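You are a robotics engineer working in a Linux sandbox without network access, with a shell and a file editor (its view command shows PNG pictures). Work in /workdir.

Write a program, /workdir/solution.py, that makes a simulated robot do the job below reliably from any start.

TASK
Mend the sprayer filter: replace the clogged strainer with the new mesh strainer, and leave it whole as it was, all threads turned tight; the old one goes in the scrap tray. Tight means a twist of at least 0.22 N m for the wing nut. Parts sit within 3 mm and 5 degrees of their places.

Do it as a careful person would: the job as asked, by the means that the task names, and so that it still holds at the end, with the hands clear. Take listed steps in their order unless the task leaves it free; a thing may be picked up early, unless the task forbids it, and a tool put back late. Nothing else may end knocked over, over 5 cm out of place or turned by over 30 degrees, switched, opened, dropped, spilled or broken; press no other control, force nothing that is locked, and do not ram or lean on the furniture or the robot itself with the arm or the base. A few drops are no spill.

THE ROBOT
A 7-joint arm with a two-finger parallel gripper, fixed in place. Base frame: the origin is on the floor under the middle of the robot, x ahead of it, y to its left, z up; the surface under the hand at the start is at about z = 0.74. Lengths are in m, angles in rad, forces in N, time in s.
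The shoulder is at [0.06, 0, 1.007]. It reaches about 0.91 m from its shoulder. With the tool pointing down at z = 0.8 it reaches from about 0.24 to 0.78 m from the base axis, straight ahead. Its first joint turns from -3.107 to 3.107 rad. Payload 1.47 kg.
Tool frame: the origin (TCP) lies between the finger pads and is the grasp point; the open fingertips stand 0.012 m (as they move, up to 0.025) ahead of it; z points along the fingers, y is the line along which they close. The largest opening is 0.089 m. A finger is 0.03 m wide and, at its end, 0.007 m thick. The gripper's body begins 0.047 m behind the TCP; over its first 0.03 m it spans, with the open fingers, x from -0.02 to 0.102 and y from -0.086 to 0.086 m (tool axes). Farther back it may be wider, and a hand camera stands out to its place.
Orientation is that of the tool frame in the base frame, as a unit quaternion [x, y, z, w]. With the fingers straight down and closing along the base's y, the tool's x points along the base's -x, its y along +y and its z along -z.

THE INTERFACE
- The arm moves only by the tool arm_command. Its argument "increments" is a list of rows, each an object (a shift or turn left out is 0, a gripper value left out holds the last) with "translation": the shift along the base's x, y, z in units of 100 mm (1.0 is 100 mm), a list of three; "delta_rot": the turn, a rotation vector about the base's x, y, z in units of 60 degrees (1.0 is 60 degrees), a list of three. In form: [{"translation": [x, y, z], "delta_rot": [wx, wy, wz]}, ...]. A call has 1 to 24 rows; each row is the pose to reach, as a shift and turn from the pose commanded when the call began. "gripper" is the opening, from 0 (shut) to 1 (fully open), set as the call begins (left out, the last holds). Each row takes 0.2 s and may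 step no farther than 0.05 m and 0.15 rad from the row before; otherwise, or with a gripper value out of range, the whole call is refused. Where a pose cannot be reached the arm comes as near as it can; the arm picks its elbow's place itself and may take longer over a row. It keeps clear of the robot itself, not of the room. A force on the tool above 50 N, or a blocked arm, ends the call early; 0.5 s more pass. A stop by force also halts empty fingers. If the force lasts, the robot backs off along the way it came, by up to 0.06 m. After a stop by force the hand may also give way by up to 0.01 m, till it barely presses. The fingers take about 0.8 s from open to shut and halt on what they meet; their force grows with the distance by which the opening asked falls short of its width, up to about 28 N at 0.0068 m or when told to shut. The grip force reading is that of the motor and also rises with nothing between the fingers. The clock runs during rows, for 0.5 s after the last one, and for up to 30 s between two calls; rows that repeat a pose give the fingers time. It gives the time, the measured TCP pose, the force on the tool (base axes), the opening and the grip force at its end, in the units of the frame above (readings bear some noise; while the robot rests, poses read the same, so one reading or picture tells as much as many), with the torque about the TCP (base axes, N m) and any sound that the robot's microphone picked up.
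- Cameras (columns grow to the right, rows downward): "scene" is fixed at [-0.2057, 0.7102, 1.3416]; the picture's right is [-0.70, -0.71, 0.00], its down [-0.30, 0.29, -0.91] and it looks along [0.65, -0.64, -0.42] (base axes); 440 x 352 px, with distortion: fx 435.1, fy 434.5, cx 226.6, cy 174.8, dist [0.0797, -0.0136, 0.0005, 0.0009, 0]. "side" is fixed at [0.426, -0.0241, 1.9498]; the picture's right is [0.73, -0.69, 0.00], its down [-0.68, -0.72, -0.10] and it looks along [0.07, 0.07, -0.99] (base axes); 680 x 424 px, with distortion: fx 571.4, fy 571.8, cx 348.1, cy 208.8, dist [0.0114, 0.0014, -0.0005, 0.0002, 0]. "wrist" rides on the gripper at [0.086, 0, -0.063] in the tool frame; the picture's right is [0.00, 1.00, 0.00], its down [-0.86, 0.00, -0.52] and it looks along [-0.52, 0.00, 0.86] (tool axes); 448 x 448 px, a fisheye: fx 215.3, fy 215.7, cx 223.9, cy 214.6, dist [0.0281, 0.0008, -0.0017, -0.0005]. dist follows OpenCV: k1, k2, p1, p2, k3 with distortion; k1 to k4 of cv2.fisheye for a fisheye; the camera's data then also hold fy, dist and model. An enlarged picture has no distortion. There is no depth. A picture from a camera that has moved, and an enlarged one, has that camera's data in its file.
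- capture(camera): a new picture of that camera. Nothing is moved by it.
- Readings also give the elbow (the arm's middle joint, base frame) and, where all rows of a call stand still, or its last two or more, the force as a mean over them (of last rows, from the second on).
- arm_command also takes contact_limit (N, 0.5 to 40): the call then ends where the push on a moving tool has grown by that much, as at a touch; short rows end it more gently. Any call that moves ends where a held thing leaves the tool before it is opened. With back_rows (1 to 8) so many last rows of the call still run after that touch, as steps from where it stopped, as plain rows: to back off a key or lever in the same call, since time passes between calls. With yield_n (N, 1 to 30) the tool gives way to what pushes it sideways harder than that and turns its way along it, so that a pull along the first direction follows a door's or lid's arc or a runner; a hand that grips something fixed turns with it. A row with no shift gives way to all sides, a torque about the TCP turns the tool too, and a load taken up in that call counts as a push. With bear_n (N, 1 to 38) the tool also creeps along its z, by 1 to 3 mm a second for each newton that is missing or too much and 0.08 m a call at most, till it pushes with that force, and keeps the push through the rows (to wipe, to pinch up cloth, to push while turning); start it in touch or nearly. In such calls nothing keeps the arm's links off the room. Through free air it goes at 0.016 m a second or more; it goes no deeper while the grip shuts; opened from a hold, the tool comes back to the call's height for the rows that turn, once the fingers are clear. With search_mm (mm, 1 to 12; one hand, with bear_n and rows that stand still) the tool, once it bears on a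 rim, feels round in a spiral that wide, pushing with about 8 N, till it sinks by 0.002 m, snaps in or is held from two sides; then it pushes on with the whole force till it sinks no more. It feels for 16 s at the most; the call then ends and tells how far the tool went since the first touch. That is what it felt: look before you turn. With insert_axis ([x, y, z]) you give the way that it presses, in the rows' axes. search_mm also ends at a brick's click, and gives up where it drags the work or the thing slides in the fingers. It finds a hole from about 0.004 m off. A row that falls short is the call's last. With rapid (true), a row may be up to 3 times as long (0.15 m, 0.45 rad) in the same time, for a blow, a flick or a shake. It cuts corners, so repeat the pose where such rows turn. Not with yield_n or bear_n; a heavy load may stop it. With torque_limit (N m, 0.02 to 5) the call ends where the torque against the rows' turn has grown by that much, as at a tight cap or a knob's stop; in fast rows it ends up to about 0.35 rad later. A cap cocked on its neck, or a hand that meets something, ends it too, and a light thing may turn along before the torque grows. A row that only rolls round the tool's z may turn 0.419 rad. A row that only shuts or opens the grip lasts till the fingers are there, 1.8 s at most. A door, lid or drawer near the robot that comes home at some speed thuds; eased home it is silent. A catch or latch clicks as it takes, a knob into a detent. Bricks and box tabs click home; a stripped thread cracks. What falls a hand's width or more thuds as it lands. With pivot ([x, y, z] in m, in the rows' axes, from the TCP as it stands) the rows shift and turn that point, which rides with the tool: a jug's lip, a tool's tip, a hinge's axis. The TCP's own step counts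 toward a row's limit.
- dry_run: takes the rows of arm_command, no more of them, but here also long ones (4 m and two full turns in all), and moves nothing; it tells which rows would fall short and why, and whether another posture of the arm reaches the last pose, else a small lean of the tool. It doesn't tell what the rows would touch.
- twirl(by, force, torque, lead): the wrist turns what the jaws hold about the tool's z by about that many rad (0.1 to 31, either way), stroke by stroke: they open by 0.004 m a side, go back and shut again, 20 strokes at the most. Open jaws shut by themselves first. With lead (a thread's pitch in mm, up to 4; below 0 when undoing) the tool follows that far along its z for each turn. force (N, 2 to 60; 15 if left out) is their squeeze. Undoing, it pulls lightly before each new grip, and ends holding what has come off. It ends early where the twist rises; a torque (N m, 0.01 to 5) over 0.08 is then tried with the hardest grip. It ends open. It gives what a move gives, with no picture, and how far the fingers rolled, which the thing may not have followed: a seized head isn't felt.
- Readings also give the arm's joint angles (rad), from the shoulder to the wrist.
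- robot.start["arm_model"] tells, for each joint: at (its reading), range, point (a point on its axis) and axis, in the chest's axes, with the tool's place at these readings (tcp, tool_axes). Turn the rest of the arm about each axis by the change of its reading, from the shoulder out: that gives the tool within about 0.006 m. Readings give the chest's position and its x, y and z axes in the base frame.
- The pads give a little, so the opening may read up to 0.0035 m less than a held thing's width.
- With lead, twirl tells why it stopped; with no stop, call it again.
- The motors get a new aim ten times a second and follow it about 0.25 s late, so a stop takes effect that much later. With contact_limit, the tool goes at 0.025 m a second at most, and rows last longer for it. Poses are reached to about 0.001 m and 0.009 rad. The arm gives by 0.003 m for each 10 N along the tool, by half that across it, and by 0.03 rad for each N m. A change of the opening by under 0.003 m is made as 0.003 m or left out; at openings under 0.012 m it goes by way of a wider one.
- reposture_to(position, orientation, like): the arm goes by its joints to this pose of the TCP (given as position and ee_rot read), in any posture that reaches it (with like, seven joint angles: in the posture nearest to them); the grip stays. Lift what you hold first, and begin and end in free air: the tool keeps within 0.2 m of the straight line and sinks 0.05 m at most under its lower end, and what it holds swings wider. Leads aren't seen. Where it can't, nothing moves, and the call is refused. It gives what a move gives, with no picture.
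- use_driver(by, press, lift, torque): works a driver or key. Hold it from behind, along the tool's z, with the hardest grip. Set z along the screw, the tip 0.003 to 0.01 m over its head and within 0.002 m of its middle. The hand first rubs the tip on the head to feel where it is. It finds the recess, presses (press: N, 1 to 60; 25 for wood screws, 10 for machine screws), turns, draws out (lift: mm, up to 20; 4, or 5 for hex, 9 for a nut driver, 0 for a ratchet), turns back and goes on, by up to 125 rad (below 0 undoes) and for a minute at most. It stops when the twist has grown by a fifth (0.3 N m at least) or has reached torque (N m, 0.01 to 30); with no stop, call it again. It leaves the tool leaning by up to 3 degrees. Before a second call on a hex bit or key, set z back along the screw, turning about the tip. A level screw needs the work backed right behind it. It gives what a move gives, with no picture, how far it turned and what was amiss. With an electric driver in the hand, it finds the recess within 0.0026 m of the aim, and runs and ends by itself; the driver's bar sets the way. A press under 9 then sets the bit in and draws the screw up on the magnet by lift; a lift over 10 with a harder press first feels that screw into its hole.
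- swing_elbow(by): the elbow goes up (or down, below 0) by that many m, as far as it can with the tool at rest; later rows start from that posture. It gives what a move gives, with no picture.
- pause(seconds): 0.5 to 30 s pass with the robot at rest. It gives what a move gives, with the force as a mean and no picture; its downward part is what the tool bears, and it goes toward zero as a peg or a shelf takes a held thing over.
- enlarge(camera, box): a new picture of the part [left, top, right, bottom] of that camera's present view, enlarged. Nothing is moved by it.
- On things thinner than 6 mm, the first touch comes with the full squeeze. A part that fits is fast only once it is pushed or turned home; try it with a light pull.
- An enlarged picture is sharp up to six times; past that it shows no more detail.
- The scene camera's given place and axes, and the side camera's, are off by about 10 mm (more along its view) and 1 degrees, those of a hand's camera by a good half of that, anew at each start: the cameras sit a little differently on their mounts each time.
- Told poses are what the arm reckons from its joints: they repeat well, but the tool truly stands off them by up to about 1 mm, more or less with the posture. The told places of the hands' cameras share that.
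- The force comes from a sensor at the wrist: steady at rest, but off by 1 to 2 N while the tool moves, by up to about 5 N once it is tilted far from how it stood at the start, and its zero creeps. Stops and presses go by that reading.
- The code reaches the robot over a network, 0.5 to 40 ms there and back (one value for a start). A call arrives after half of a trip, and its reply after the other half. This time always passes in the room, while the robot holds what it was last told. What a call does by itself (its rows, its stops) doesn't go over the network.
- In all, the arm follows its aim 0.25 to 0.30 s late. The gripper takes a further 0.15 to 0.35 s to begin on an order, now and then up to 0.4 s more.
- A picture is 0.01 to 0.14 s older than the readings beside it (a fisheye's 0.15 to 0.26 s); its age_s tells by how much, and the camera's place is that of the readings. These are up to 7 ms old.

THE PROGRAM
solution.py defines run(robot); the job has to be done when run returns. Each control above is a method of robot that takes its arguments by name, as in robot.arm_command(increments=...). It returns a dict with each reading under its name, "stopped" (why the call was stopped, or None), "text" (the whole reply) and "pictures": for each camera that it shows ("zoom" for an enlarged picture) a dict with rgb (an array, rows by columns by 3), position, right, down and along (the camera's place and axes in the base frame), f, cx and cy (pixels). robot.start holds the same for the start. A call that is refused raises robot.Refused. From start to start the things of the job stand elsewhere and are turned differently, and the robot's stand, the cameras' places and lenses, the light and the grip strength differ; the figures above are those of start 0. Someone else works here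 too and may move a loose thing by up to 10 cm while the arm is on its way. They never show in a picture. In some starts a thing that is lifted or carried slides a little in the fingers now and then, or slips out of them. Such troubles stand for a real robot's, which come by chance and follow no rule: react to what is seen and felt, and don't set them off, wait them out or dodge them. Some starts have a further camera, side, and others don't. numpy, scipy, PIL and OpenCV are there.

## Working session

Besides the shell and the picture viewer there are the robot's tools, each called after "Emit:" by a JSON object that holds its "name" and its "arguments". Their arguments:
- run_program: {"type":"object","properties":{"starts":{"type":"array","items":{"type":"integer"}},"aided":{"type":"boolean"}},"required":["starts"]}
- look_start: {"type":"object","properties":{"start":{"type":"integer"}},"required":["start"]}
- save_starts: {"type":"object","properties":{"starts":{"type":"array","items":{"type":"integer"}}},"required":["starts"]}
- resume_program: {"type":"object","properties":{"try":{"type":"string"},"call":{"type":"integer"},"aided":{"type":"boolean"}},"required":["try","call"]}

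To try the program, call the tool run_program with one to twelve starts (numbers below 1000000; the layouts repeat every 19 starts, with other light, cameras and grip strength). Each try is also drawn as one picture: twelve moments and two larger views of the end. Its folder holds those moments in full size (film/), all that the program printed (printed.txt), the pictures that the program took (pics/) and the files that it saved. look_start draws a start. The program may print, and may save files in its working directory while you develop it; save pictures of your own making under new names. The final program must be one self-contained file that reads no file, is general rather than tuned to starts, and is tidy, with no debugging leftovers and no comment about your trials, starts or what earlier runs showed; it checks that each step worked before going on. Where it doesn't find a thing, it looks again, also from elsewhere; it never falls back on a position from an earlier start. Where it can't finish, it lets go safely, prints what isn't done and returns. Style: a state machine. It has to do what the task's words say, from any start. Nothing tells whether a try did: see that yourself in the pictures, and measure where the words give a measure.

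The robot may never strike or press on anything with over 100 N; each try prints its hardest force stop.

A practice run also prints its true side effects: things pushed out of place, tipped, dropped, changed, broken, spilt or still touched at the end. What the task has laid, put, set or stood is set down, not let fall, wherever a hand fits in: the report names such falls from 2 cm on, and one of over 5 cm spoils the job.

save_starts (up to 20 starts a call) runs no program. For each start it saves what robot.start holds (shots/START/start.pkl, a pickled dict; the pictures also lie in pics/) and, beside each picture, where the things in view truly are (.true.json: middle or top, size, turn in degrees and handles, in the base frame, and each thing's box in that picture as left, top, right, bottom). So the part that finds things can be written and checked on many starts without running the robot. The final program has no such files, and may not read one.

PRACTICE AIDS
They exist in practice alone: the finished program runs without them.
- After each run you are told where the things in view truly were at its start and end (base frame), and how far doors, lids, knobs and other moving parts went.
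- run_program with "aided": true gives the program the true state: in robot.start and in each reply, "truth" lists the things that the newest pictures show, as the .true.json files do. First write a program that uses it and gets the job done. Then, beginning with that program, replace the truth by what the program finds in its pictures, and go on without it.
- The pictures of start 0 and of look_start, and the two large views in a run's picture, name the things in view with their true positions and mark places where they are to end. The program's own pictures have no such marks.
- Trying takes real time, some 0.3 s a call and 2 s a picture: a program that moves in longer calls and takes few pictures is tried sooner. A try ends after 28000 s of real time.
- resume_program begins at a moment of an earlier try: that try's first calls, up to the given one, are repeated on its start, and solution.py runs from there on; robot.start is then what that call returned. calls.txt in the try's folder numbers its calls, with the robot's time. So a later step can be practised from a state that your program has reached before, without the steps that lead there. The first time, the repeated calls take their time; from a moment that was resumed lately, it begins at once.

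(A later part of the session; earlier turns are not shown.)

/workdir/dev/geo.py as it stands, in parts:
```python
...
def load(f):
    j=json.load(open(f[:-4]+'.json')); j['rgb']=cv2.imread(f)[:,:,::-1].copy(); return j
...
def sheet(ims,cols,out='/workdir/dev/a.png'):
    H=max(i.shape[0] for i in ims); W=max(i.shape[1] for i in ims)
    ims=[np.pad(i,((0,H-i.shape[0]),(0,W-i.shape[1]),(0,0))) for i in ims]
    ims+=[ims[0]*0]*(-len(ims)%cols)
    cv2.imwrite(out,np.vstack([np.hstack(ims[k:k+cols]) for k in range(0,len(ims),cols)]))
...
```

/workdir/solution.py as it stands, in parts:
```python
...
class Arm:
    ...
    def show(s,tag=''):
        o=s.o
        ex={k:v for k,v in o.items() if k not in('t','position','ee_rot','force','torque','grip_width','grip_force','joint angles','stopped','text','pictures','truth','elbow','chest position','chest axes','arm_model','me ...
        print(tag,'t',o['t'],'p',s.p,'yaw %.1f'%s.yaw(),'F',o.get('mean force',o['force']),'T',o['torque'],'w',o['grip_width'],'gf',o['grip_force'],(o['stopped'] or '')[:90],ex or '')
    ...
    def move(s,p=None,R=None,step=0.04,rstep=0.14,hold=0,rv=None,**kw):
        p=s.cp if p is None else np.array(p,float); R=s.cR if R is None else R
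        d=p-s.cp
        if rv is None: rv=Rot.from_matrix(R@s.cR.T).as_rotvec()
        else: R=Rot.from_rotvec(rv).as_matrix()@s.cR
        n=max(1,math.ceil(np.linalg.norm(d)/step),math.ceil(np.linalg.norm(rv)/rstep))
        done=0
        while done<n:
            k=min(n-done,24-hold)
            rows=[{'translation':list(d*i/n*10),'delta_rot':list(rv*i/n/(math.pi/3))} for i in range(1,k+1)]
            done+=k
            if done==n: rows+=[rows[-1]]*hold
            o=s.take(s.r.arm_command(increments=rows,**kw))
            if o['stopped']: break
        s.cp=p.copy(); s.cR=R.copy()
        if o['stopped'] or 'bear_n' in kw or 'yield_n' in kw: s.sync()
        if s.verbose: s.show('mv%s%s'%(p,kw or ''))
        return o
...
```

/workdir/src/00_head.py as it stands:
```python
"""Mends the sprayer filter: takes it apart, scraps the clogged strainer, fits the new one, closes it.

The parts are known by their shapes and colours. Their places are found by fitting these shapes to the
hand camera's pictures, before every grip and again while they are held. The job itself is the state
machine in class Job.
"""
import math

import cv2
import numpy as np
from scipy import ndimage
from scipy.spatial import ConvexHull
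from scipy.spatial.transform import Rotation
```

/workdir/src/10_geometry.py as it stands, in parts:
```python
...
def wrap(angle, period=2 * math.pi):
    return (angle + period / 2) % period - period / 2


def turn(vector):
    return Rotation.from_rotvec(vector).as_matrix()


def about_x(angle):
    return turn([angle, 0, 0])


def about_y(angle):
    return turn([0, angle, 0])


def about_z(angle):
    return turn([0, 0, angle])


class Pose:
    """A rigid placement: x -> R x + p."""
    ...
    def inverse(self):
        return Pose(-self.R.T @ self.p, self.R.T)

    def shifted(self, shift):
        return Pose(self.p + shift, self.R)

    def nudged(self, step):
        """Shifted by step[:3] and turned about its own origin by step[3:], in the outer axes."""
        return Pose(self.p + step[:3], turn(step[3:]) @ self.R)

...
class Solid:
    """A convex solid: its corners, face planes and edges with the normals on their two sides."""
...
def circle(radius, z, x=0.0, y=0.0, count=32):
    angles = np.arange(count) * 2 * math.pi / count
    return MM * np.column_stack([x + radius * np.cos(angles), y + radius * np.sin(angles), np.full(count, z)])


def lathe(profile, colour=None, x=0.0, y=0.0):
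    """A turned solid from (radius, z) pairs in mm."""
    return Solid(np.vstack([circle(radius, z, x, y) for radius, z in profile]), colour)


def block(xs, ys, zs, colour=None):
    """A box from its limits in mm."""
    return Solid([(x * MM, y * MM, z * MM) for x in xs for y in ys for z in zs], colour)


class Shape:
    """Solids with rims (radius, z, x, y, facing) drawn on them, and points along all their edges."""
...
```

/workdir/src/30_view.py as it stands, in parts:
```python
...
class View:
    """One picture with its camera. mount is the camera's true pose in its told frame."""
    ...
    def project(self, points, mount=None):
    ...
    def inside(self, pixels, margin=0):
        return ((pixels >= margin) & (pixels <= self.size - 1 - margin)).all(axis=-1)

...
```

View /workdir/dev/a.png

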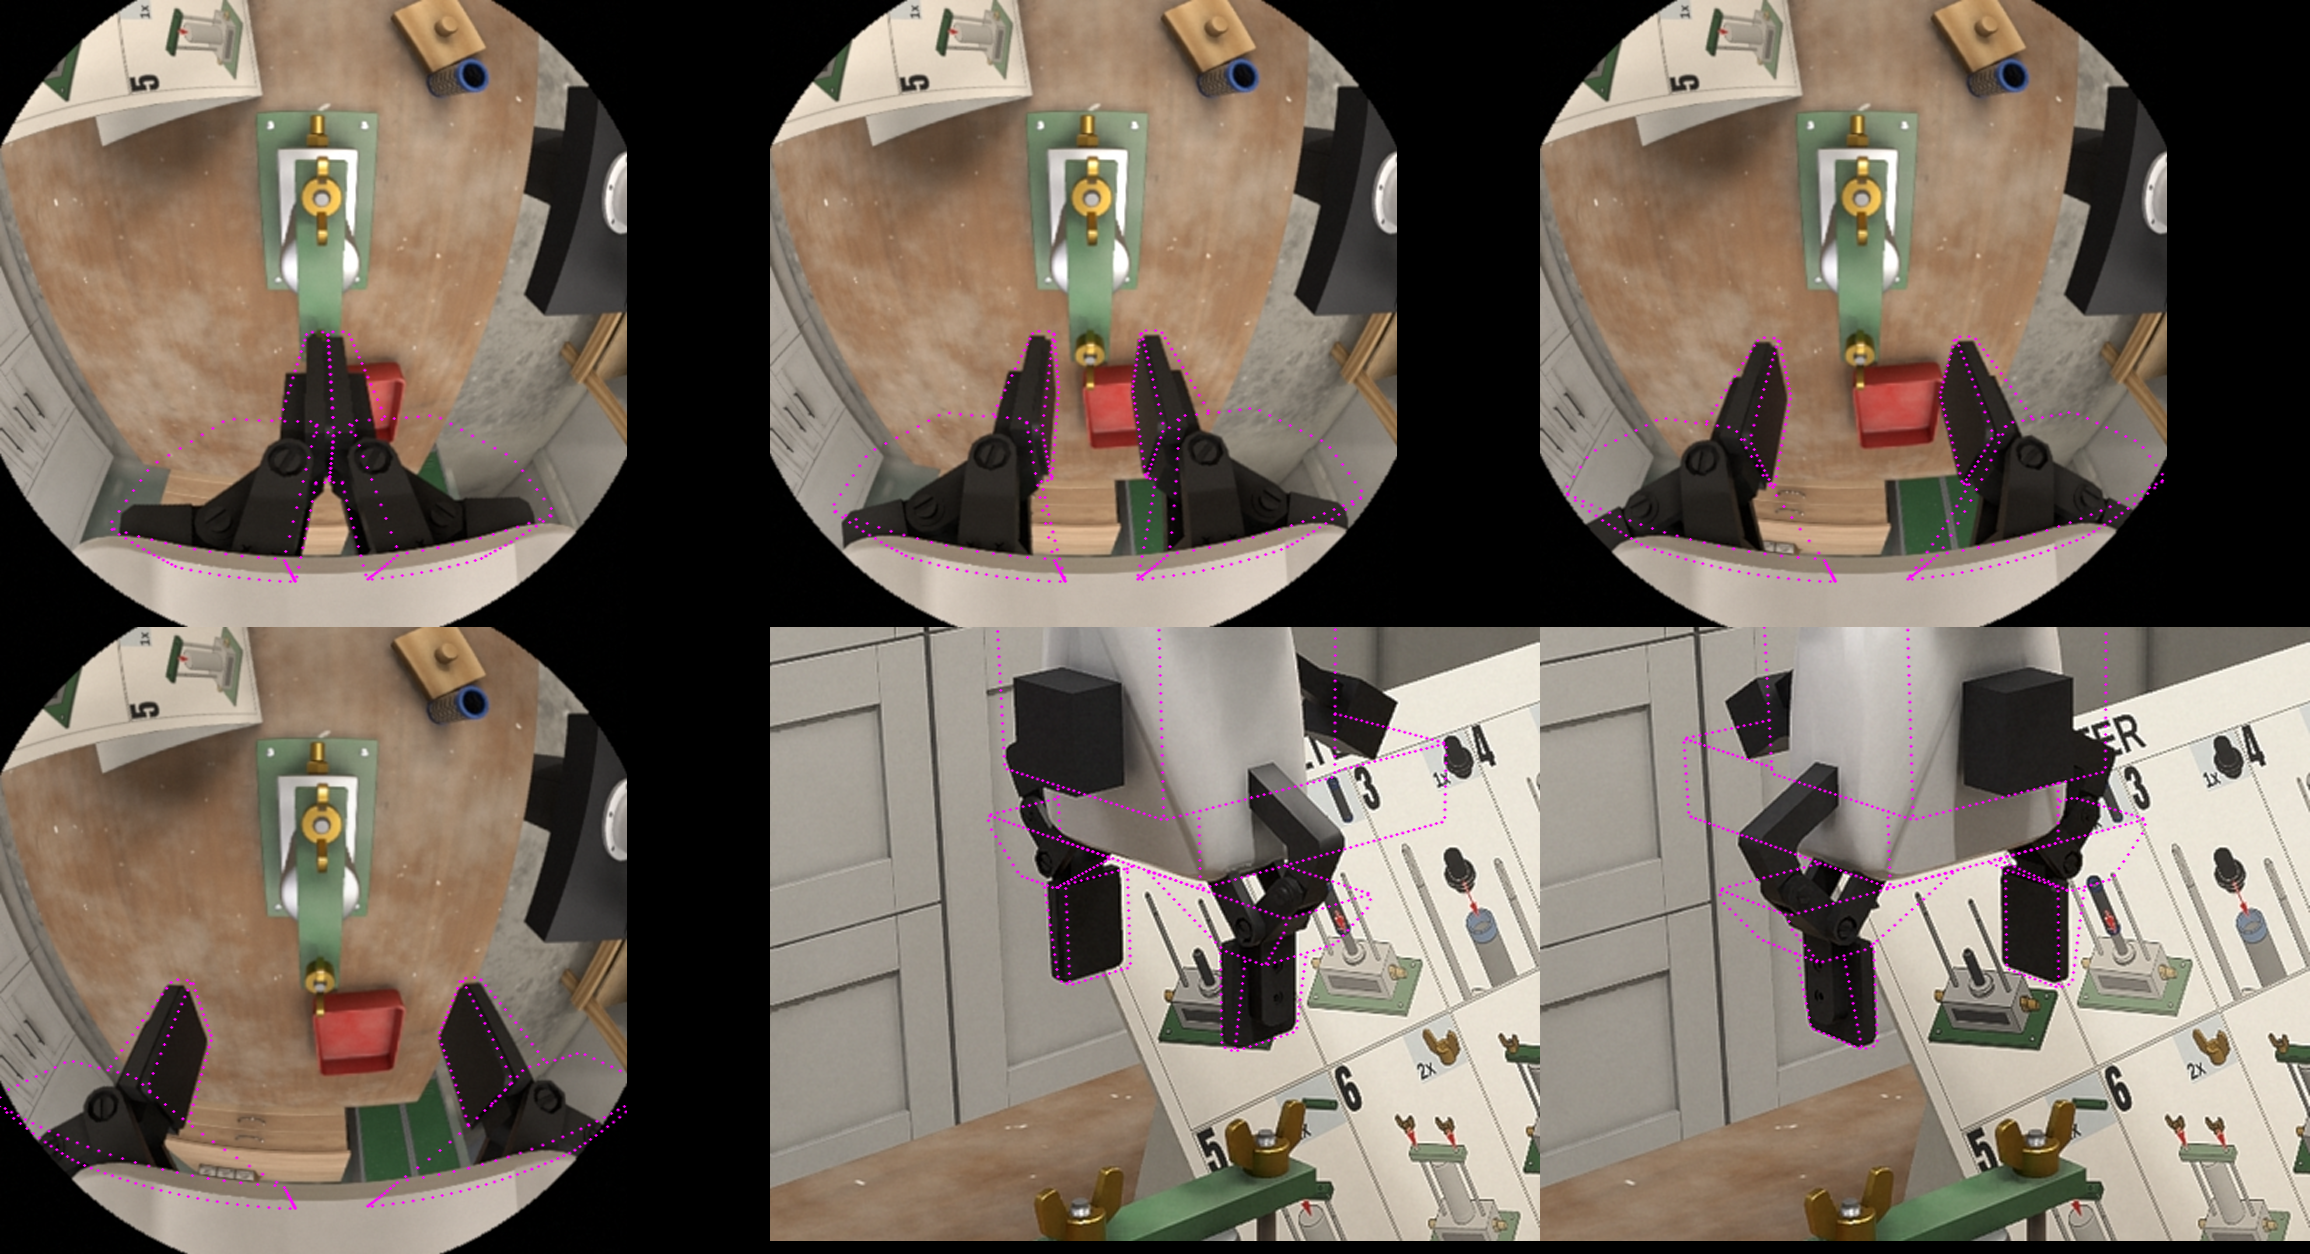

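```bash
cd /workdir && cat > dev/t6.py <<'EOF'
exec(open('/workdir/dev/geo.py').read())
ims=[]
for s in range(19):
    p=load(f'shots/{s}/pics/000_wrist.png'); v=View(p)
    st=pickle.load(open(f'shots/{s}/start.pkl','rb'))
    th={t['name']:t for c in ('side','scene','wrist') if glob.glob(f'shots/{s}/pics/000_{c}.true.json') for t in json.load(open(f'shots/{s}/pics/000_{c}.true.json'))['things']}
    L=np.log(cv2.GaussianBlur(v.rgb,(0,0),0.8)+6); C=np.dstack([L[...,0]-L[...,1],L[...,2]-L[...,1],L.mean(2)])
    def at(P):
        px=v.project(np.atleast_2d(P)); px=px[v.inside(px,2)].round().astype(int)
        return C[px[:,1],px[:,0]] if len(px) else np.full((1,3),np.nan)
    F=Pose([*th['clamp bar']['centre'][:2],0.74],about_z(math.radians(th['clamp bar']['yaw'])))
    g=np.stack(np.meshgrid(np.linspace(-.15,.15,30),np.linspace(-.15,.15,30)),-1).reshape(-1,2)+st['position'][:2]
    t=at(np.c_[g,np.full(len(g),.74)]); t0=np.median(t,0)
    m=lambda P:np.round(np.median(at(P),0)-t0,2)
    pb=th.get('peg block'); 
    print(s,np.round(st['position'],2),'table',np.round(t0,2),'bar',m(F([[0,0,.166],[.02,0,.166],[-.02,0,.166]])),'peg',m(np.array(pb['centre'])+[[.02,0,0],[-.02,0,0],[0,.02,0],[0,-.02,0]]) if pb else None,'tray',m(th['scrap tray']['top']))
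    if s in (0,1,2,3,4,5,6,7,8,9,10,11):
        d=C-t0; ims.append(np.hstack([v.rgb[:,:,::-1],np.clip(128+np.dstack([d[...,1]*250,d[...,2]*80,d[...,0]*250]),0,255)]).astype(np.uint8))
sheet([cv2.resize(i,None,fx=.75,fy=.75,interpolation=cv2.INTER_AREA) for i in ims],3)
EOF
python3 dev/t6.py
```

```text
0 [0.41 0.09 1.21] table [ 0.18 -0.22  4.92] bar [-0.37 -0.11 -0.16] peg None tray [ 0.64  0.13 -0.08]
1 [0.05 0.46 1.17] table [ 0.05 -0.17  4.55] bar [-0.05 -0.04  0.47] peg None tray [0.56 0.05 0.29]
2 [ 0.33 -0.18  1.2 ] table [ 0.2  -0.22  4.71] bar [-0.39 -0.08  0.05] peg None tray [0.57 0.12 0.01]Traceback (most recent call last):
  File "/workdir/dev/t6.py", line 16, in <module>
    print(s,np.round(st['position'],2),'table',np.round(t0,2),'bar',m(F([[0,0,.166],[.02,0,.166],[-.02,0,.166]])),'peg',m(np.array(pb['centre'])+[[.02,0,0],[-.02,0,0],[0,.02,0],[0,-.02,0]]) if pb else None,'tray',m(th['scrap tray']['top']))
                                                                                                                                                                                                                       ~~~~~~~~~~~~~~~~^^^^^^^
KeyError: 'top'
```

View /workdir/dev/a.png

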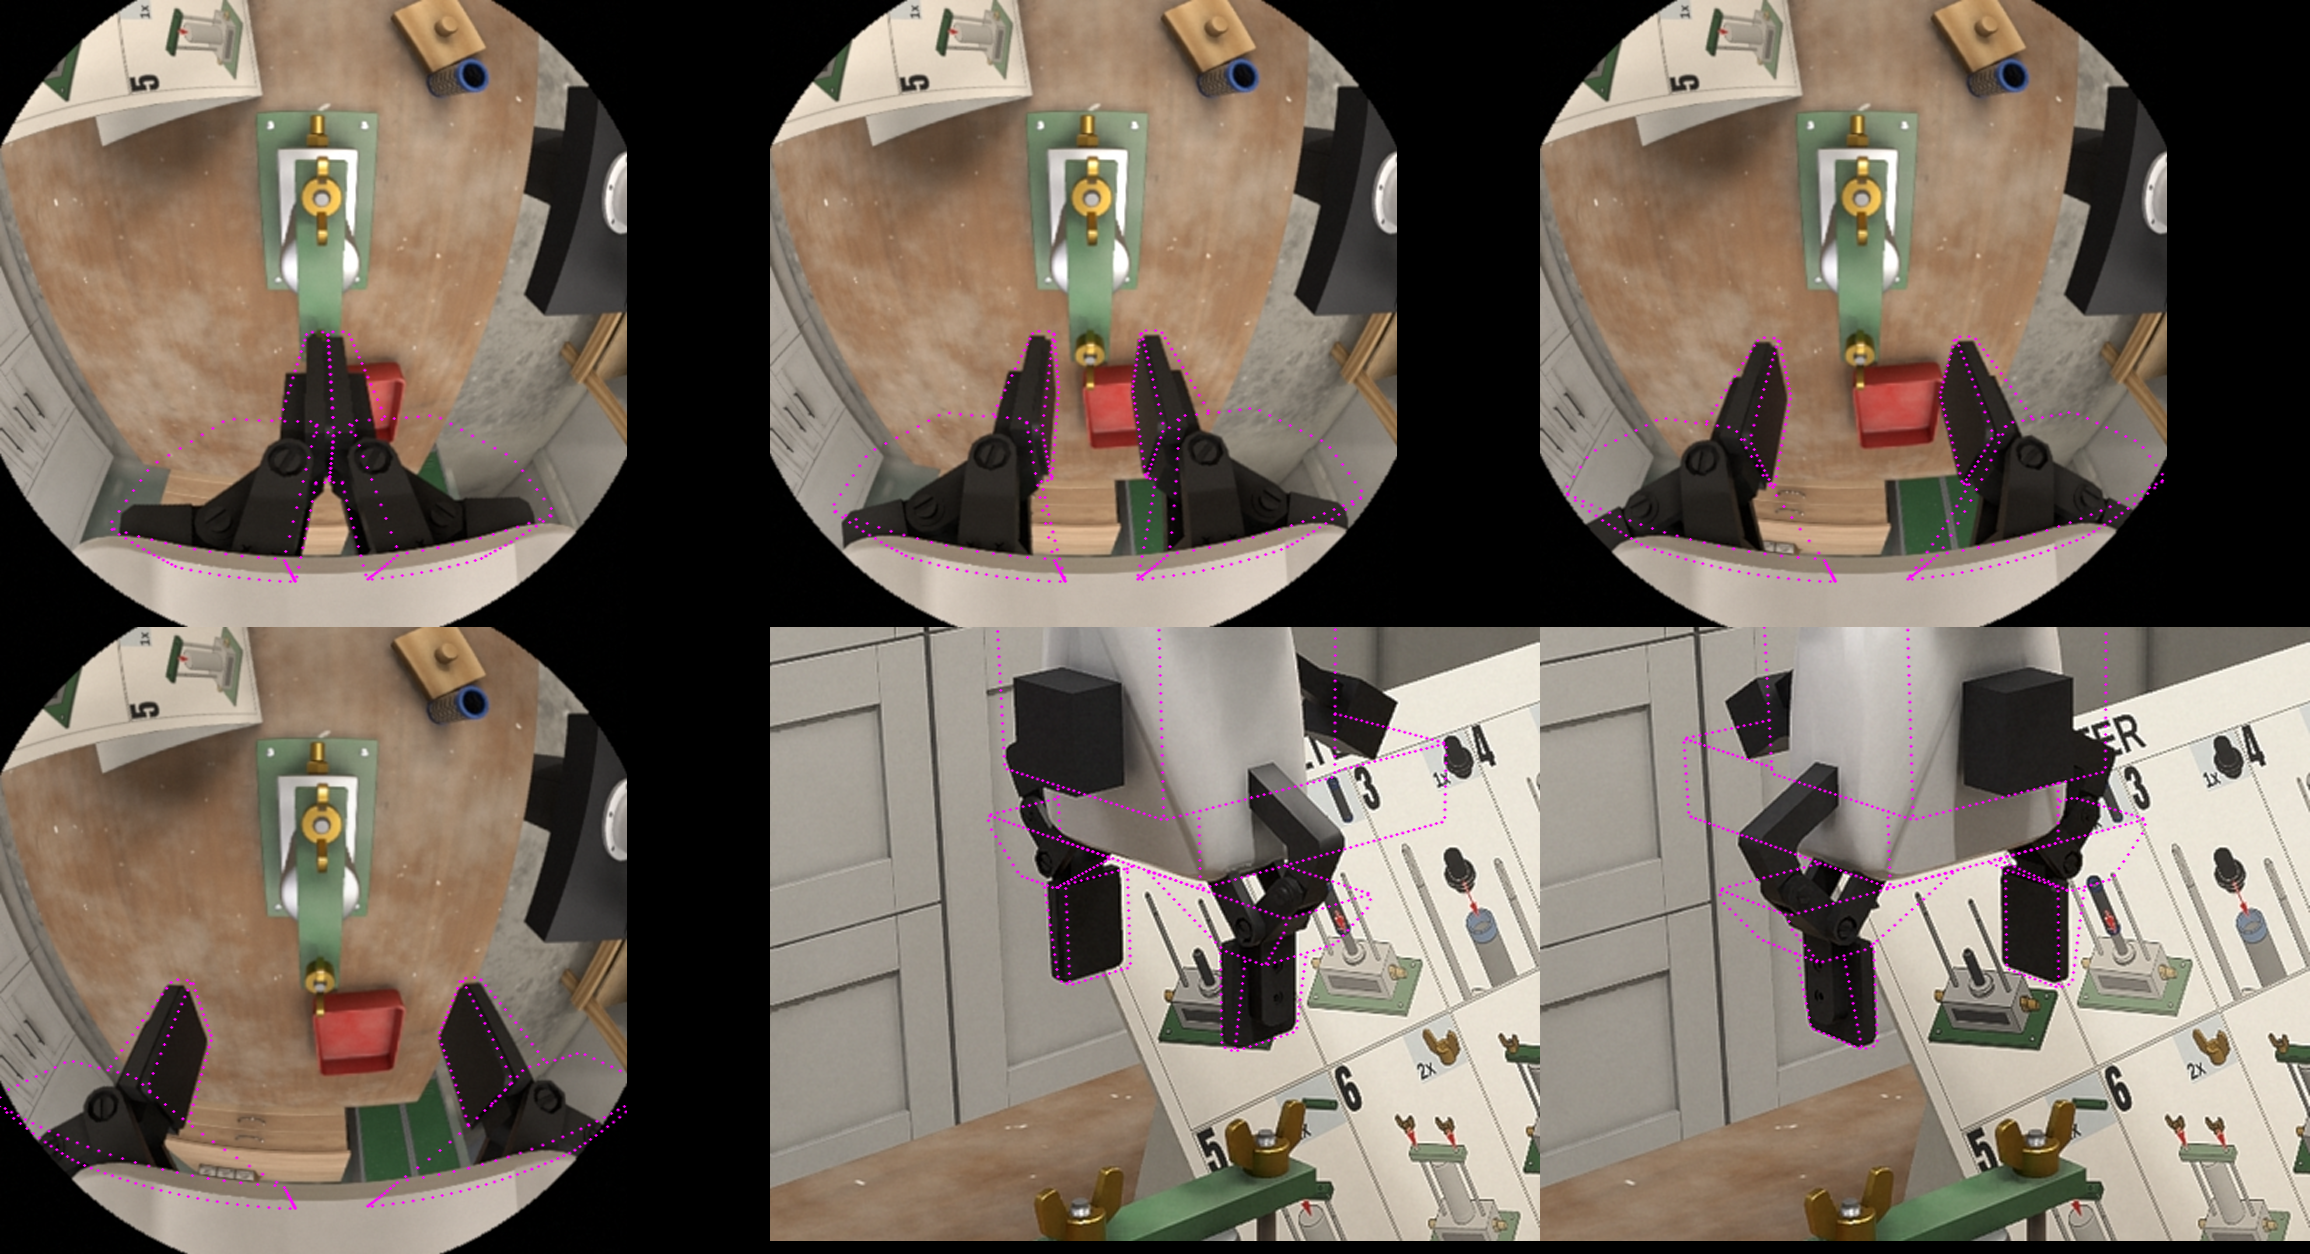

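```bash
cd /workdir && cat > dev/t6.py <<'EOF'
exec(open('/workdir/dev/geo.py').read())
for s in range(19):
    st=pickle.load(open(f'shots/{s}/start.pkl','rb'))
    th={t['name']:t for c in ('side','scene','wrist') if glob.glob(f'shots/{s}/pics/000_{c}.true.json') for t in json.load(open(f'shots/{s}/pics/000_{c}.true.json'))['things']}
    b=th['clamp bar']; n=th.get('mesh strainer',{}); t=th.get('scrap tray',{})
    w=st['pictures']['wrist']
    print(s,np.round(st['position'],2),st['ee_rot'],'chest',st['chest position'],'bar',b['centre'],b['yaw'],'new',n.get('centre'),'tray',t.get('top',t.get('centre')),'f',w['f'],w['rgb'].shape[:2],'side' in st['pictures'])
print(st['arm_model']); print(st.keys())
EOF
python3 dev/t6.py
```

```text
0 [0.41 0.09 1.21] [0.0, 1.0, 0.0, 0.0] chest [0.0, -0.0, 1.0069] bar [0.52, 0.07, 0.9] -90.0 new [0.397, -0.067, 0.778] tray [0.455, 0.379, 0.744] f 215.3 (448, 448) True
1 [0.05 0.46 1.17] [0.0, 1.0, -0.001, 0.001] chest [0.0, 0.0002, 1.0068] bar [0.46, 0.488, 0.9] -45.0 new [0.547, 0.327, 0.778] tray [0.208, 0.623, 0.744] f 215.3 (448, 448) True
2 [ 0.33 -0.18  1.2 ] [0.001, 1.0, 0.0, 0.001] chest [-0.0001, -0.0002, 1.0071] bar [0.52, 0.02, 0.9] -90.0 new [0.458, -0.134, 0.778] tray [0.465, 0.253, 0.744] f 215.3 (448, 448) True
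3 [0.34 0.41 1.11] [0.0, 1.0, 0.0, 0.0] chest [-0.0001, 0.0, 1.007] bar [0.52, 0.12, 0.9] -90.0 new [0.531, -0.033, 0.778] tray [0.554, 0.404, 0.76] f 215.3 (448, 448) True
4 [0.34 0.11 1.22] [0.001, 1.0, 0.0, 0.0] chest [-0.0002, 0.0002, 1.007] bar [0.47, 0.12, 0.9] -90.0 new [0.443, -0.03, 0.754] tray [0.508, 0.409, 0.744] f 215.3 (448, 448) True
5 [ 0.39 -0.22  1.16] [0.001, 1.0, 0.0, 0.0] chest [0.0, 0.0, 1.007] bar [0.52, 0.02, 0.9] -90.0 new [0.432, -0.174, 0.778] tray [0.407, 0.269, 0.744] f 215.3 (448, 448) True
6 [-0.01  0.38  1.2 ] [0.0, 1.0, 0.0, 0.0] chest [0.0001, -0.0, 1.007] bar [0.389, 0.488, 0.9] -45.0 new [0.285, 0.45, 0.778] tray [0.152, 0.698, 0.744] f 215.3 (448, 448) True
7 [ 0.4  -0.22  1.15] [0.0, 1.0, 0.0, 0.0] chest [-0.0001, 0.0, 1.0072] bar [0.52, 0.07, 0.9] -90.0 new [0.587, -0.263, 0.778] tray [0.589, 0.343, 0.744] f 215.3 (448, 448) True
8 [ 0.4  -0.24  1.19] [0.002, 1.0, 0.001, 0.001] chest [0.0001, 0.0001, 1.007] bar [0.52, 0.07, 0.9] -90.0 new [0.459, -0.068, 0.778] tray [0.628, 0.371, 0.744] f 215.3 (448, 448) True
9 [0.47 0.25 1.17] [0.001, 1.0, 0.0, 0.0] chest [0.0, 0.0002, 1.0068] bar [0.57, 0.07, 0.9] -90.0 new [0.653, 0.039, 0.778] tray [0.483, 0.307, 0.76] f 215.3 (448, 448) True
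10 [0.39 0.06 1.13] [-0.001, 1.0, 0.0, 0.0] chest [-0.0, -0.0, 1.0069] bar [0.46, 0.488, 0.9] -45.0 new [0.589, 0.367, 0.778] tray [0.261, 0.6, 0.744] f 215.3 (448, 448) True
11 [0.31 0.34 1.18] [0.001, 1.0, -0.001, -0.001] chest [0.0001, -0.0001, 1.007] bar [0.47, 0.17, 0.9] -90.0 new [0.481, 0.007, 0.778] tray [0.433, 0.5, 0.744] f 215.3 (448, 448) True
12 [0.37 0.22 1.11] [0.0, 1.0, 0.0, -0.001] chest [-0.0, -0.0001, 1.007] bar [0.389, 0.417, 0.9] -45.0 new [0.659, 0.175, 0.778] tray [0.15, 0.557, 0.744] f 215.3 (448, 448) True
13 [0.07 0.44 1.16] [0.0, 1.0, -0.001, -0.001] chest [0.0, -0.0, 1.0069] bar [0.354, 0.523, 0.9] -45.0 new [0.367, 0.39, 0.778] tray [0.121, 0.612, 0.76] f 215.3 (448, 448) True
14 [0.36 0.15 1.16] [0.001, 1.0, -0.001, -0.001] chest [-0.0, -0.0001, 1.007] bar [0.52, 0.07, 0.9] -90.0 new [0.439, -0.17, 0.778] tray [0.612, 0.338, 0.744] f 215.3 (448, 448) True
15 [0.34 0.32 1.17] [0.0, 1.0, 0.0, 0.0] chest [-0.0001, -0.0, 1.007] bar [0.52, 0.12, 0.9] -90.0 new [0.441, -0.128, 0.778] tray [0.521, 0.44, 0.744] f 215.3 (448, 448) True
16 [-0.02  0.39  1.22] [-0.001, 1.0, 0.0, 0.0] chest [-0.0002, 0.0, 1.007] bar [0.318, 0.559, 0.9] -45.0 new [0.573, 0.311, 0.778] tray [0.092, 0.766, 0.744] f 215.3 (448, 448) True
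17 [ 0.38 -0.11  1.21] [0.002, 1.0, 0.0, 0.0] chest [-0.0001, 0.0, 1.0069] bar [0.47, 0.02, 0.9] -90.0 new [0.55, -0.117, 0.778] tray [0.565, 0.264, 0.744] f 215.3 (448, 448) True
18 [ 0.41 -0.15  1.13] [0.0, 1.0, 0.0, 0.0] chest [-0.0, -0.0, 1.0069] bar [0.52, 0.02, 0.9] -90.0 new [0.562, -0.143, 0.778] tray [0.507, 0.348, 0.744] f 215.3 (448, 448) True
{'at': [-0.51225, -0.31154, 0.07487, 1.90328, 0.02304, 1.5495, 2.7002], 'range': [[-3.05433, 3.05433], [-2.02458, 2.05949], [-3.05433, 3.05433], [-0.05236, 3.15905], [-3.05433, 3.05433], [-1.65806, 3.10669], [-3.05433, 3.05433]], 'point': [[0.06, 0.0, 0.0], [0.06, 0.0, 0.0], [-0.0183, 0.044, 0.2789], [0.0271, 0.023, 0.2949], [0.3389, -0.1224, 0.3649], [0.3389, -0.1224, 0.3649], [0.4076, -0.1549, 0.2679]], 'axis': [[0.0, 0.0, 1.0], [0.4901, 0.8716, 0.0], [-0.2672, 0.1502, 0.9519], [0.4268, 0.9041, -0.0229], [0.9039, -0.4272, -0.0218], [0.4273, 0.9041, 0.0001], [-0.0004, 0.0003, -1.0]], 'slides': [False, False, False, False, False, False, False], 'tcp': [0.4076, -0.1548, 0.1181], 'tool_axes': [[-1.0, 0.0001, 0.0004], [0.0001, 1.0, 0.0003], [-0.0004, 0.0003, -1.0]]}
dict_keys(['stopped', 'text', 't', 'position', 'ee_rot', 'force', 'torque', 'grip_width', 'grip_force', 'joint angles', 'elbow', 'chest position', 'chest axes', 'pictures', 'arm_model'])
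```

```bash
cd /workdir && cat > src/40_arm.py <<'EOF'
# ---------------------------------------------------------------- the arm

SHOULDER = np.array([0.06, 0.0, 0.0])
FULL_OPENING = 0.0888
FINGERS_DOWN = np.diag([1.0, -1.0, -1.0])
WRIST_RANGE = 2.8


def azimuth(point):
    return math.atan2(point[1] - SHOULDER[1], point[0] - SHOULDER[0])


def radius_of(points):
    return np.linalg.norm((np.asarray(points) - SHOULDER)[..., :2], axis=-1)


def at_polar(radius, angle, z):
    return SHOULDER + [radius * math.cos(angle), radius * math.sin(angle), z]


def tool_pose(position, heading, pitch=0.0, roll=0.0):
    """Fingers down, the camera's side toward heading; a positive pitch raises the camera's side."""
    return Pose(position, about_z(heading) @ FINGERS_DOWN @ about_y(pitch) @ about_x(roll))


def swing_of(tool):
    """How far the wrist is rolled from the middle of its range."""
    return wrap(tool.yaw - azimuth(tool.p))


def arc(start, goal):
    """Tool poses from start to goal, round the shoulder and within the wrist's range."""
    def coordinates(tool):
        _, pitch, roll = Rotation.from_matrix(tool.R @ FINGERS_DOWN).as_euler("ZYX")
        return np.array([radius_of(tool.p), azimuth(tool.p), tool.p[2], swing_of(tool), -pitch, roll])

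    first, last = coordinates(start), coordinates(goal)
    change = last - first
    length = math.hypot(change[0], change[1] * max(first[0], last[0]), change[2])
    count = math.ceil(max(length / 0.035, (abs(change[1] + change[3]) + np.abs(change[4:]).sum()) / 0.14, 1))
    return [tool_pose(at_polar(*c[:3]), c[1] + c[3], c[4], c[5]) for c in np.linspace(first, last, count + 1)[1:]]


def line(start, goal, step=0.035):
    """Tool poses along the straight way from start to goal."""
    change = np.concatenate([goal.p - start.p, Rotation.from_matrix(goal.R @ start.R.T).as_rotvec()])
    count = math.ceil(max(np.linalg.norm(change[:3]) / step, np.linalg.norm(change[3:]) / 0.12, 1))
    return [start.nudged(change * k / count) for k in range(1, count + 1)]


def rows_for(start, poses):
    return [{"translation": ((pose.p - start.p) / 0.1).tolist(),
             "delta_rot": (Rotation.from_matrix(pose.R @ start.R.T).as_rotvec() / (math.pi / 3)).tolist()}
            for pose in poses]


class Arm:
    """The robot's calls in terms of poses. aim is the commanded tool pose, pose the measured one."""

    def __init__(self, robot):
        self.robot = robot
        self.mount = Pose()
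        self.note(robot.start)
        self.aim = self.pose
        self.lens = robot.start["pictures"].get("wrist") or robot.capture(camera="wrist")["pictures"]["wrist"]
        self.eye = self.pose.inverse() @ View(self.lens).told

    def note(self, reply):
        self.pose = Pose(reply["position"], Rotation.from_quat(reply["ee_rot"]).as_matrix())
        self.force = np.array(reply.get("mean force", reply["force"]), float)
        self.torque = np.array(reply["torque"], float)
        self.width = reply["grip_width"]
        self.stopped = reply.get("stopped")
        self.resting = False
        if self.stopped:
            self.aim = self.pose

    def follow(self, poses, **options):
        """Goes through the poses; tells whether it got to the last without a stop."""
        for first in range(0, len(poses), 21):
            batch = poses[first:first + 21]
            rows = rows_for(self.aim, batch)
            self.aim = batch[-1]
            self.note(self.robot.arm_command(increments=rows, **options))
            if self.stopped:
                return False
        return True

    def move(self, goal, step=0.035, **options):
        return self.follow(line(self.aim, goal, step), **options)

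    def shift(self, shift, step=0.035, **options):
        return self.move(self.aim.shifted(shift), step, **options)

    def roll(self, angle, rise=0.0, **options):
        """Rolls the upright tool about its axis, anticlockwise from above, by less than a full turn."""
        count = math.ceil(abs(angle) / 0.395)
        rows = [{"translation": [0, 0, rise * k / count / 0.1], "delta_rot": [0, 0, angle * k / count / (math.pi / 3)]}
                for k in range(1, count + 1)]
        self.aim = self.aim.nudged(np.array([0, 0, rise, 0, 0, angle]))
        self.note(self.robot.arm_command(increments=rows, **options))
        return not self.stopped

    def settle(self, goal):
        """Brings the measured pose onto a goal in free air."""
        self.move(goal)
        for _ in range(3):
            if self.stopped or np.linalg.norm(self.pose.p - goal.p) < 0.35 * MM:
                break
            self.aim = Pose(self.pose.p, self.aim.R)
            self.move(goal)

    def grip(self, opening):
        self.follow([self.aim], gripper=float(np.clip(opening / FULL_OPENING, 0, 1)))

    def rest(self):
        if not self.resting:
            self.note(self.robot.pause(seconds=0.5))
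            self.resting = True

    def unwind(self, goal):
        """Goes to a pose in free air by the joints, into the posture with the elbow up."""
        like = [azimuth(goal.p), -0.2, 0.0, 1.6, 0.0, 1.8, -swing_of(goal)]
        quaternion = Rotation.from_matrix(goal.R).as_quat().tolist()
        reply = self.robot.reposture_to(position=goal.p.tolist(), orientation=quaternion, like=like)
        self.aim = goal
        self.note(reply)

    def view(self, picture):
        return View(picture, self.mount, [(finger_shape(round(self.width, 3)), self.pose)])

    def photo(self):
        self.rest()
        return self.view(self.robot.capture(camera="wrist")["pictures"]["wrist"])

    def close_up(self, points, margin=1.25):
        """An enlarged picture of the given points."""
        self.rest()
        wide = View(self.lens, self.mount)
        wide.told = self.pose @ self.eye
        pixels = wide.project(points)
        low, high = pixels.min(axis=0), pixels.max(axis=0)
        half = np.clip((high - low).max() / 2 * margin, 38, 125)
        centre = np.clip((low + high) / 2, half + 20, wide.size - half - 20)
        box = [int(v) for v in (*(centre - half), *(centre + half))]
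        return self.view(self.robot.enlarge(camera="wrist", box=box)["pictures"]["zoom"])
EOF
cat > src/20_shapes.py <<'EOF'
# ---------------------------------------------------------------- shapes (mm, origin at the foot)

STUD = 48
STUD_TOP = 182.5 * MM
BAR_TOP = 166 * MM


def wing(side):
    profile = [(6.6, 11.6), (9.0, 1.0), (18.8, 9.8), (20.4, 22.8), (18.0, 24.6), (12.2, 25.4)]
    return Solid([(side * x * MM, y * MM, z * MM) for x, z in profile for y in (-2.1, 2.1)], "brass")


def strainer_shape(ring_colour, mesh_colour):
    return Shape([lathe([(14, 0), (14, 7.2)], ring_colour), lathe([(14, 68.8), (14, 76)], ring_colour),
                  lathe([(13.4, 7.2), (13.4, 68.8)], mesh_colour)], [(10.5, 76, 0, 0, 1), (10.5, 0, 0, 0, -1)])


def tray_shape():
    corners = [circle(11, z, x, y, 16) for x in (-74, 74) for y in (-54, 54) for z in (0, 40)]
    return Shape([Solid(np.vstack(corners), "red")], spacing=4)


NUT = Shape([lathe([(9.2, 0), (9.2, 11.6)], "brass"), wing(1), wing(-1)],
            [(4.3, 11.6, 0, 0, 1), (4.3, 0, 0, 0, -1)], spacing=1)
BAR = Shape([block((-64, 64), (-13, 13), (0, 12), "green")],
            [(4.85, z, x, 0, facing) for x in (-STUD, STUD) for z, facing in ((12, 1), (0, -1))])
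HOUSING = Shape([lathe([(25.2, 0), (25.2, 104.6)]), lathe([(25.2, 104.6), (24.1, 106.8), (21.5, 108)], "steel")],
                [(24.1, 106.8, 0, 0, 1), (22.4, 0, 0, 0, -1)], spacing=2)
STOPPER = Shape([lathe([(9, 0), (10.3, 2), (10.3, 8)], "black"), lathe([(15, 8), (15, 11)], "black"),
                 lathe([(8.9, 11), (8.9, 23.8), (7.7, 25)], "black")], spacing=1)
NEW_STRAINER = strainer_shape("blue", None)
OLD_STRAINER = strainer_shape("beige", "beige")
TRAY = tray_shape()

SCREW_RIMS = [(3.9, 5.3, x, y, 1) for x in (-86, 86) for y in (-46, 46)]
BODY_SOLIDS = [block((-99, 99), (-59, 59), (0, 5), "green"), block((-62.5, 62.5), (-34, 34), (5, 46)),
               *(lathe([(4, 46), (4, 180.8), (2.95, 182.3)], x=x) for x in (-STUD, STUD))]
BARE_FILTER = Shape([*BODY_SOLIDS, lathe([(21.4, 46), (21.4, 52)]), lathe([(9.3, 52), (9.3, 96), (5.5, 101)], "black")],
                    SCREW_RIMS, spacing=2)
CLOSED_FILTER = Shape([*BODY_SOLIDS, lathe([(25.2, 46), (25.2, 150.6), (24.1, 152.8), (21.5, 154)]),
                       block((-64, 64), (-13, 13), (154, 166), "green")], SCREW_RIMS, spacing=2)


def fingertip(opening):
    """How far the fingertips stand ahead of the TCP; they swing back as they open."""
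    return MM * np.interp(opening / MM, [0, 19, 28, 40, 51, 70, 89], [24.2, 25.1, 24.8, 24.1, 22.5, 18.6, 12.2])


@functools.cache
def finger_shape(opening):
    """Pads, links and palm in the tool frame."""
    tip, half = fingertip(opening) / MM, opening / MM / 2
    pad = [(half, tip), (half + 7, tip), (half, tip - 40), (half + 14, tip - 40)]
    link = [(half + 3, tip - 36), (half + 20, tip - 36), (10, -47), (46 + 0.85 * half, -47), (46 + 0.85 * half, -72)]
    solids = [Solid([(x * MM, side * y * MM, z * MM) for y, z in profile for x in (-15, 15)])
              for profile in (pad, link) for side in (-1, 1)]
    palm = [(x * a * MM, y * MM, z * MM) for a, z in ((21, -47), (40, -100)) for x in (-1, 1) for y in (-43, 43)]
    return Shape([*solids, Solid(palm)], spacing=8)


HAND_BODY = Shape([block((38, 102), (-24, 24), (-100, -53)), block((-58, -20), (-23, 23), (-120, -78)),
                   block((-42, 42), (-45, 45), (-230, -100))], spacing=12)
EOF
sed -i 's/^import math$/import functools\nimport math/' src/00_head.py
cat > dev/e2.py <<'EOF'
def run(robot):
    arm=Arm(robot)
    tr=[t for t in robot.start['truth'] if t['name']=='clamp bar'][0]
    c=np.array([*tr['centre'][:2],0.74]); az=azimuth(c)
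    yaw=az-math.pi/2+wrap(math.radians(tr['yaw'])-az+math.pi/2,math.pi)
    base=Pose(c,about_z(yaw))
    views=[(0.42,0,0),(0.42,0.7,0),(0.60,0.45,-2.0),(0.68,0,0),(0.60,-0.45,2.0),(0.42,-0.7,0)]
    for k,(r,a,s) in enumerate(views):
        goal=tool_pose(at_polar(r,az+a,1.2),az+a+s)
        if k==0: arm.unwind(goal)
        else: arm.follow(arc(arm.aim,goal))
        if arm.stopped: print(k,arm.stopped)
        arm.photo()
    arm.follow(arc(arm.aim,tool_pose(base([0.04,0,0.4]),yaw-0.7)))
    for x,s in ((0.04,-0.7),(0.04,2.3),(-0.04,3.8),(-0.04,0.8)):
        arm.follow(arc(arm.aim,tool_pose(base([x,0,0.3]),yaw+s)))
        if arm.stopped: print(k,arm.stopped)
        arm.close_up(base(CLOSED_FILTER.corners),1.05)
    arm.photo()
    print('t',robot.pause(seconds=0.5)['t'])
EOF
cat > dev/build.sh <<'EOF'
#!/bin/bash
cd /workdir
python3 - "$@" <<'PY'
import sys,glob
files=sys.argv[1:] or sorted(glob.glob('src/*.py'))
parts=[open(f).read().strip('\n') for f in files]
open('solution.py','w').write(parts[0]+'\n\n'+'\n\n\n'.join(parts[1:])+'\n')
PY
python3 -c "import ast;ast.parse(open('/workdir/solution.py').read())" && wc -l solution.py
EOF
chmod +x dev/build.sh; dev/build.sh src/*.py dev/e2.py && time python3 -c "import solution"
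```

```text
524 solution.py
real	0m0.507s
user	0m0.600s
sys	0m0.056s
```

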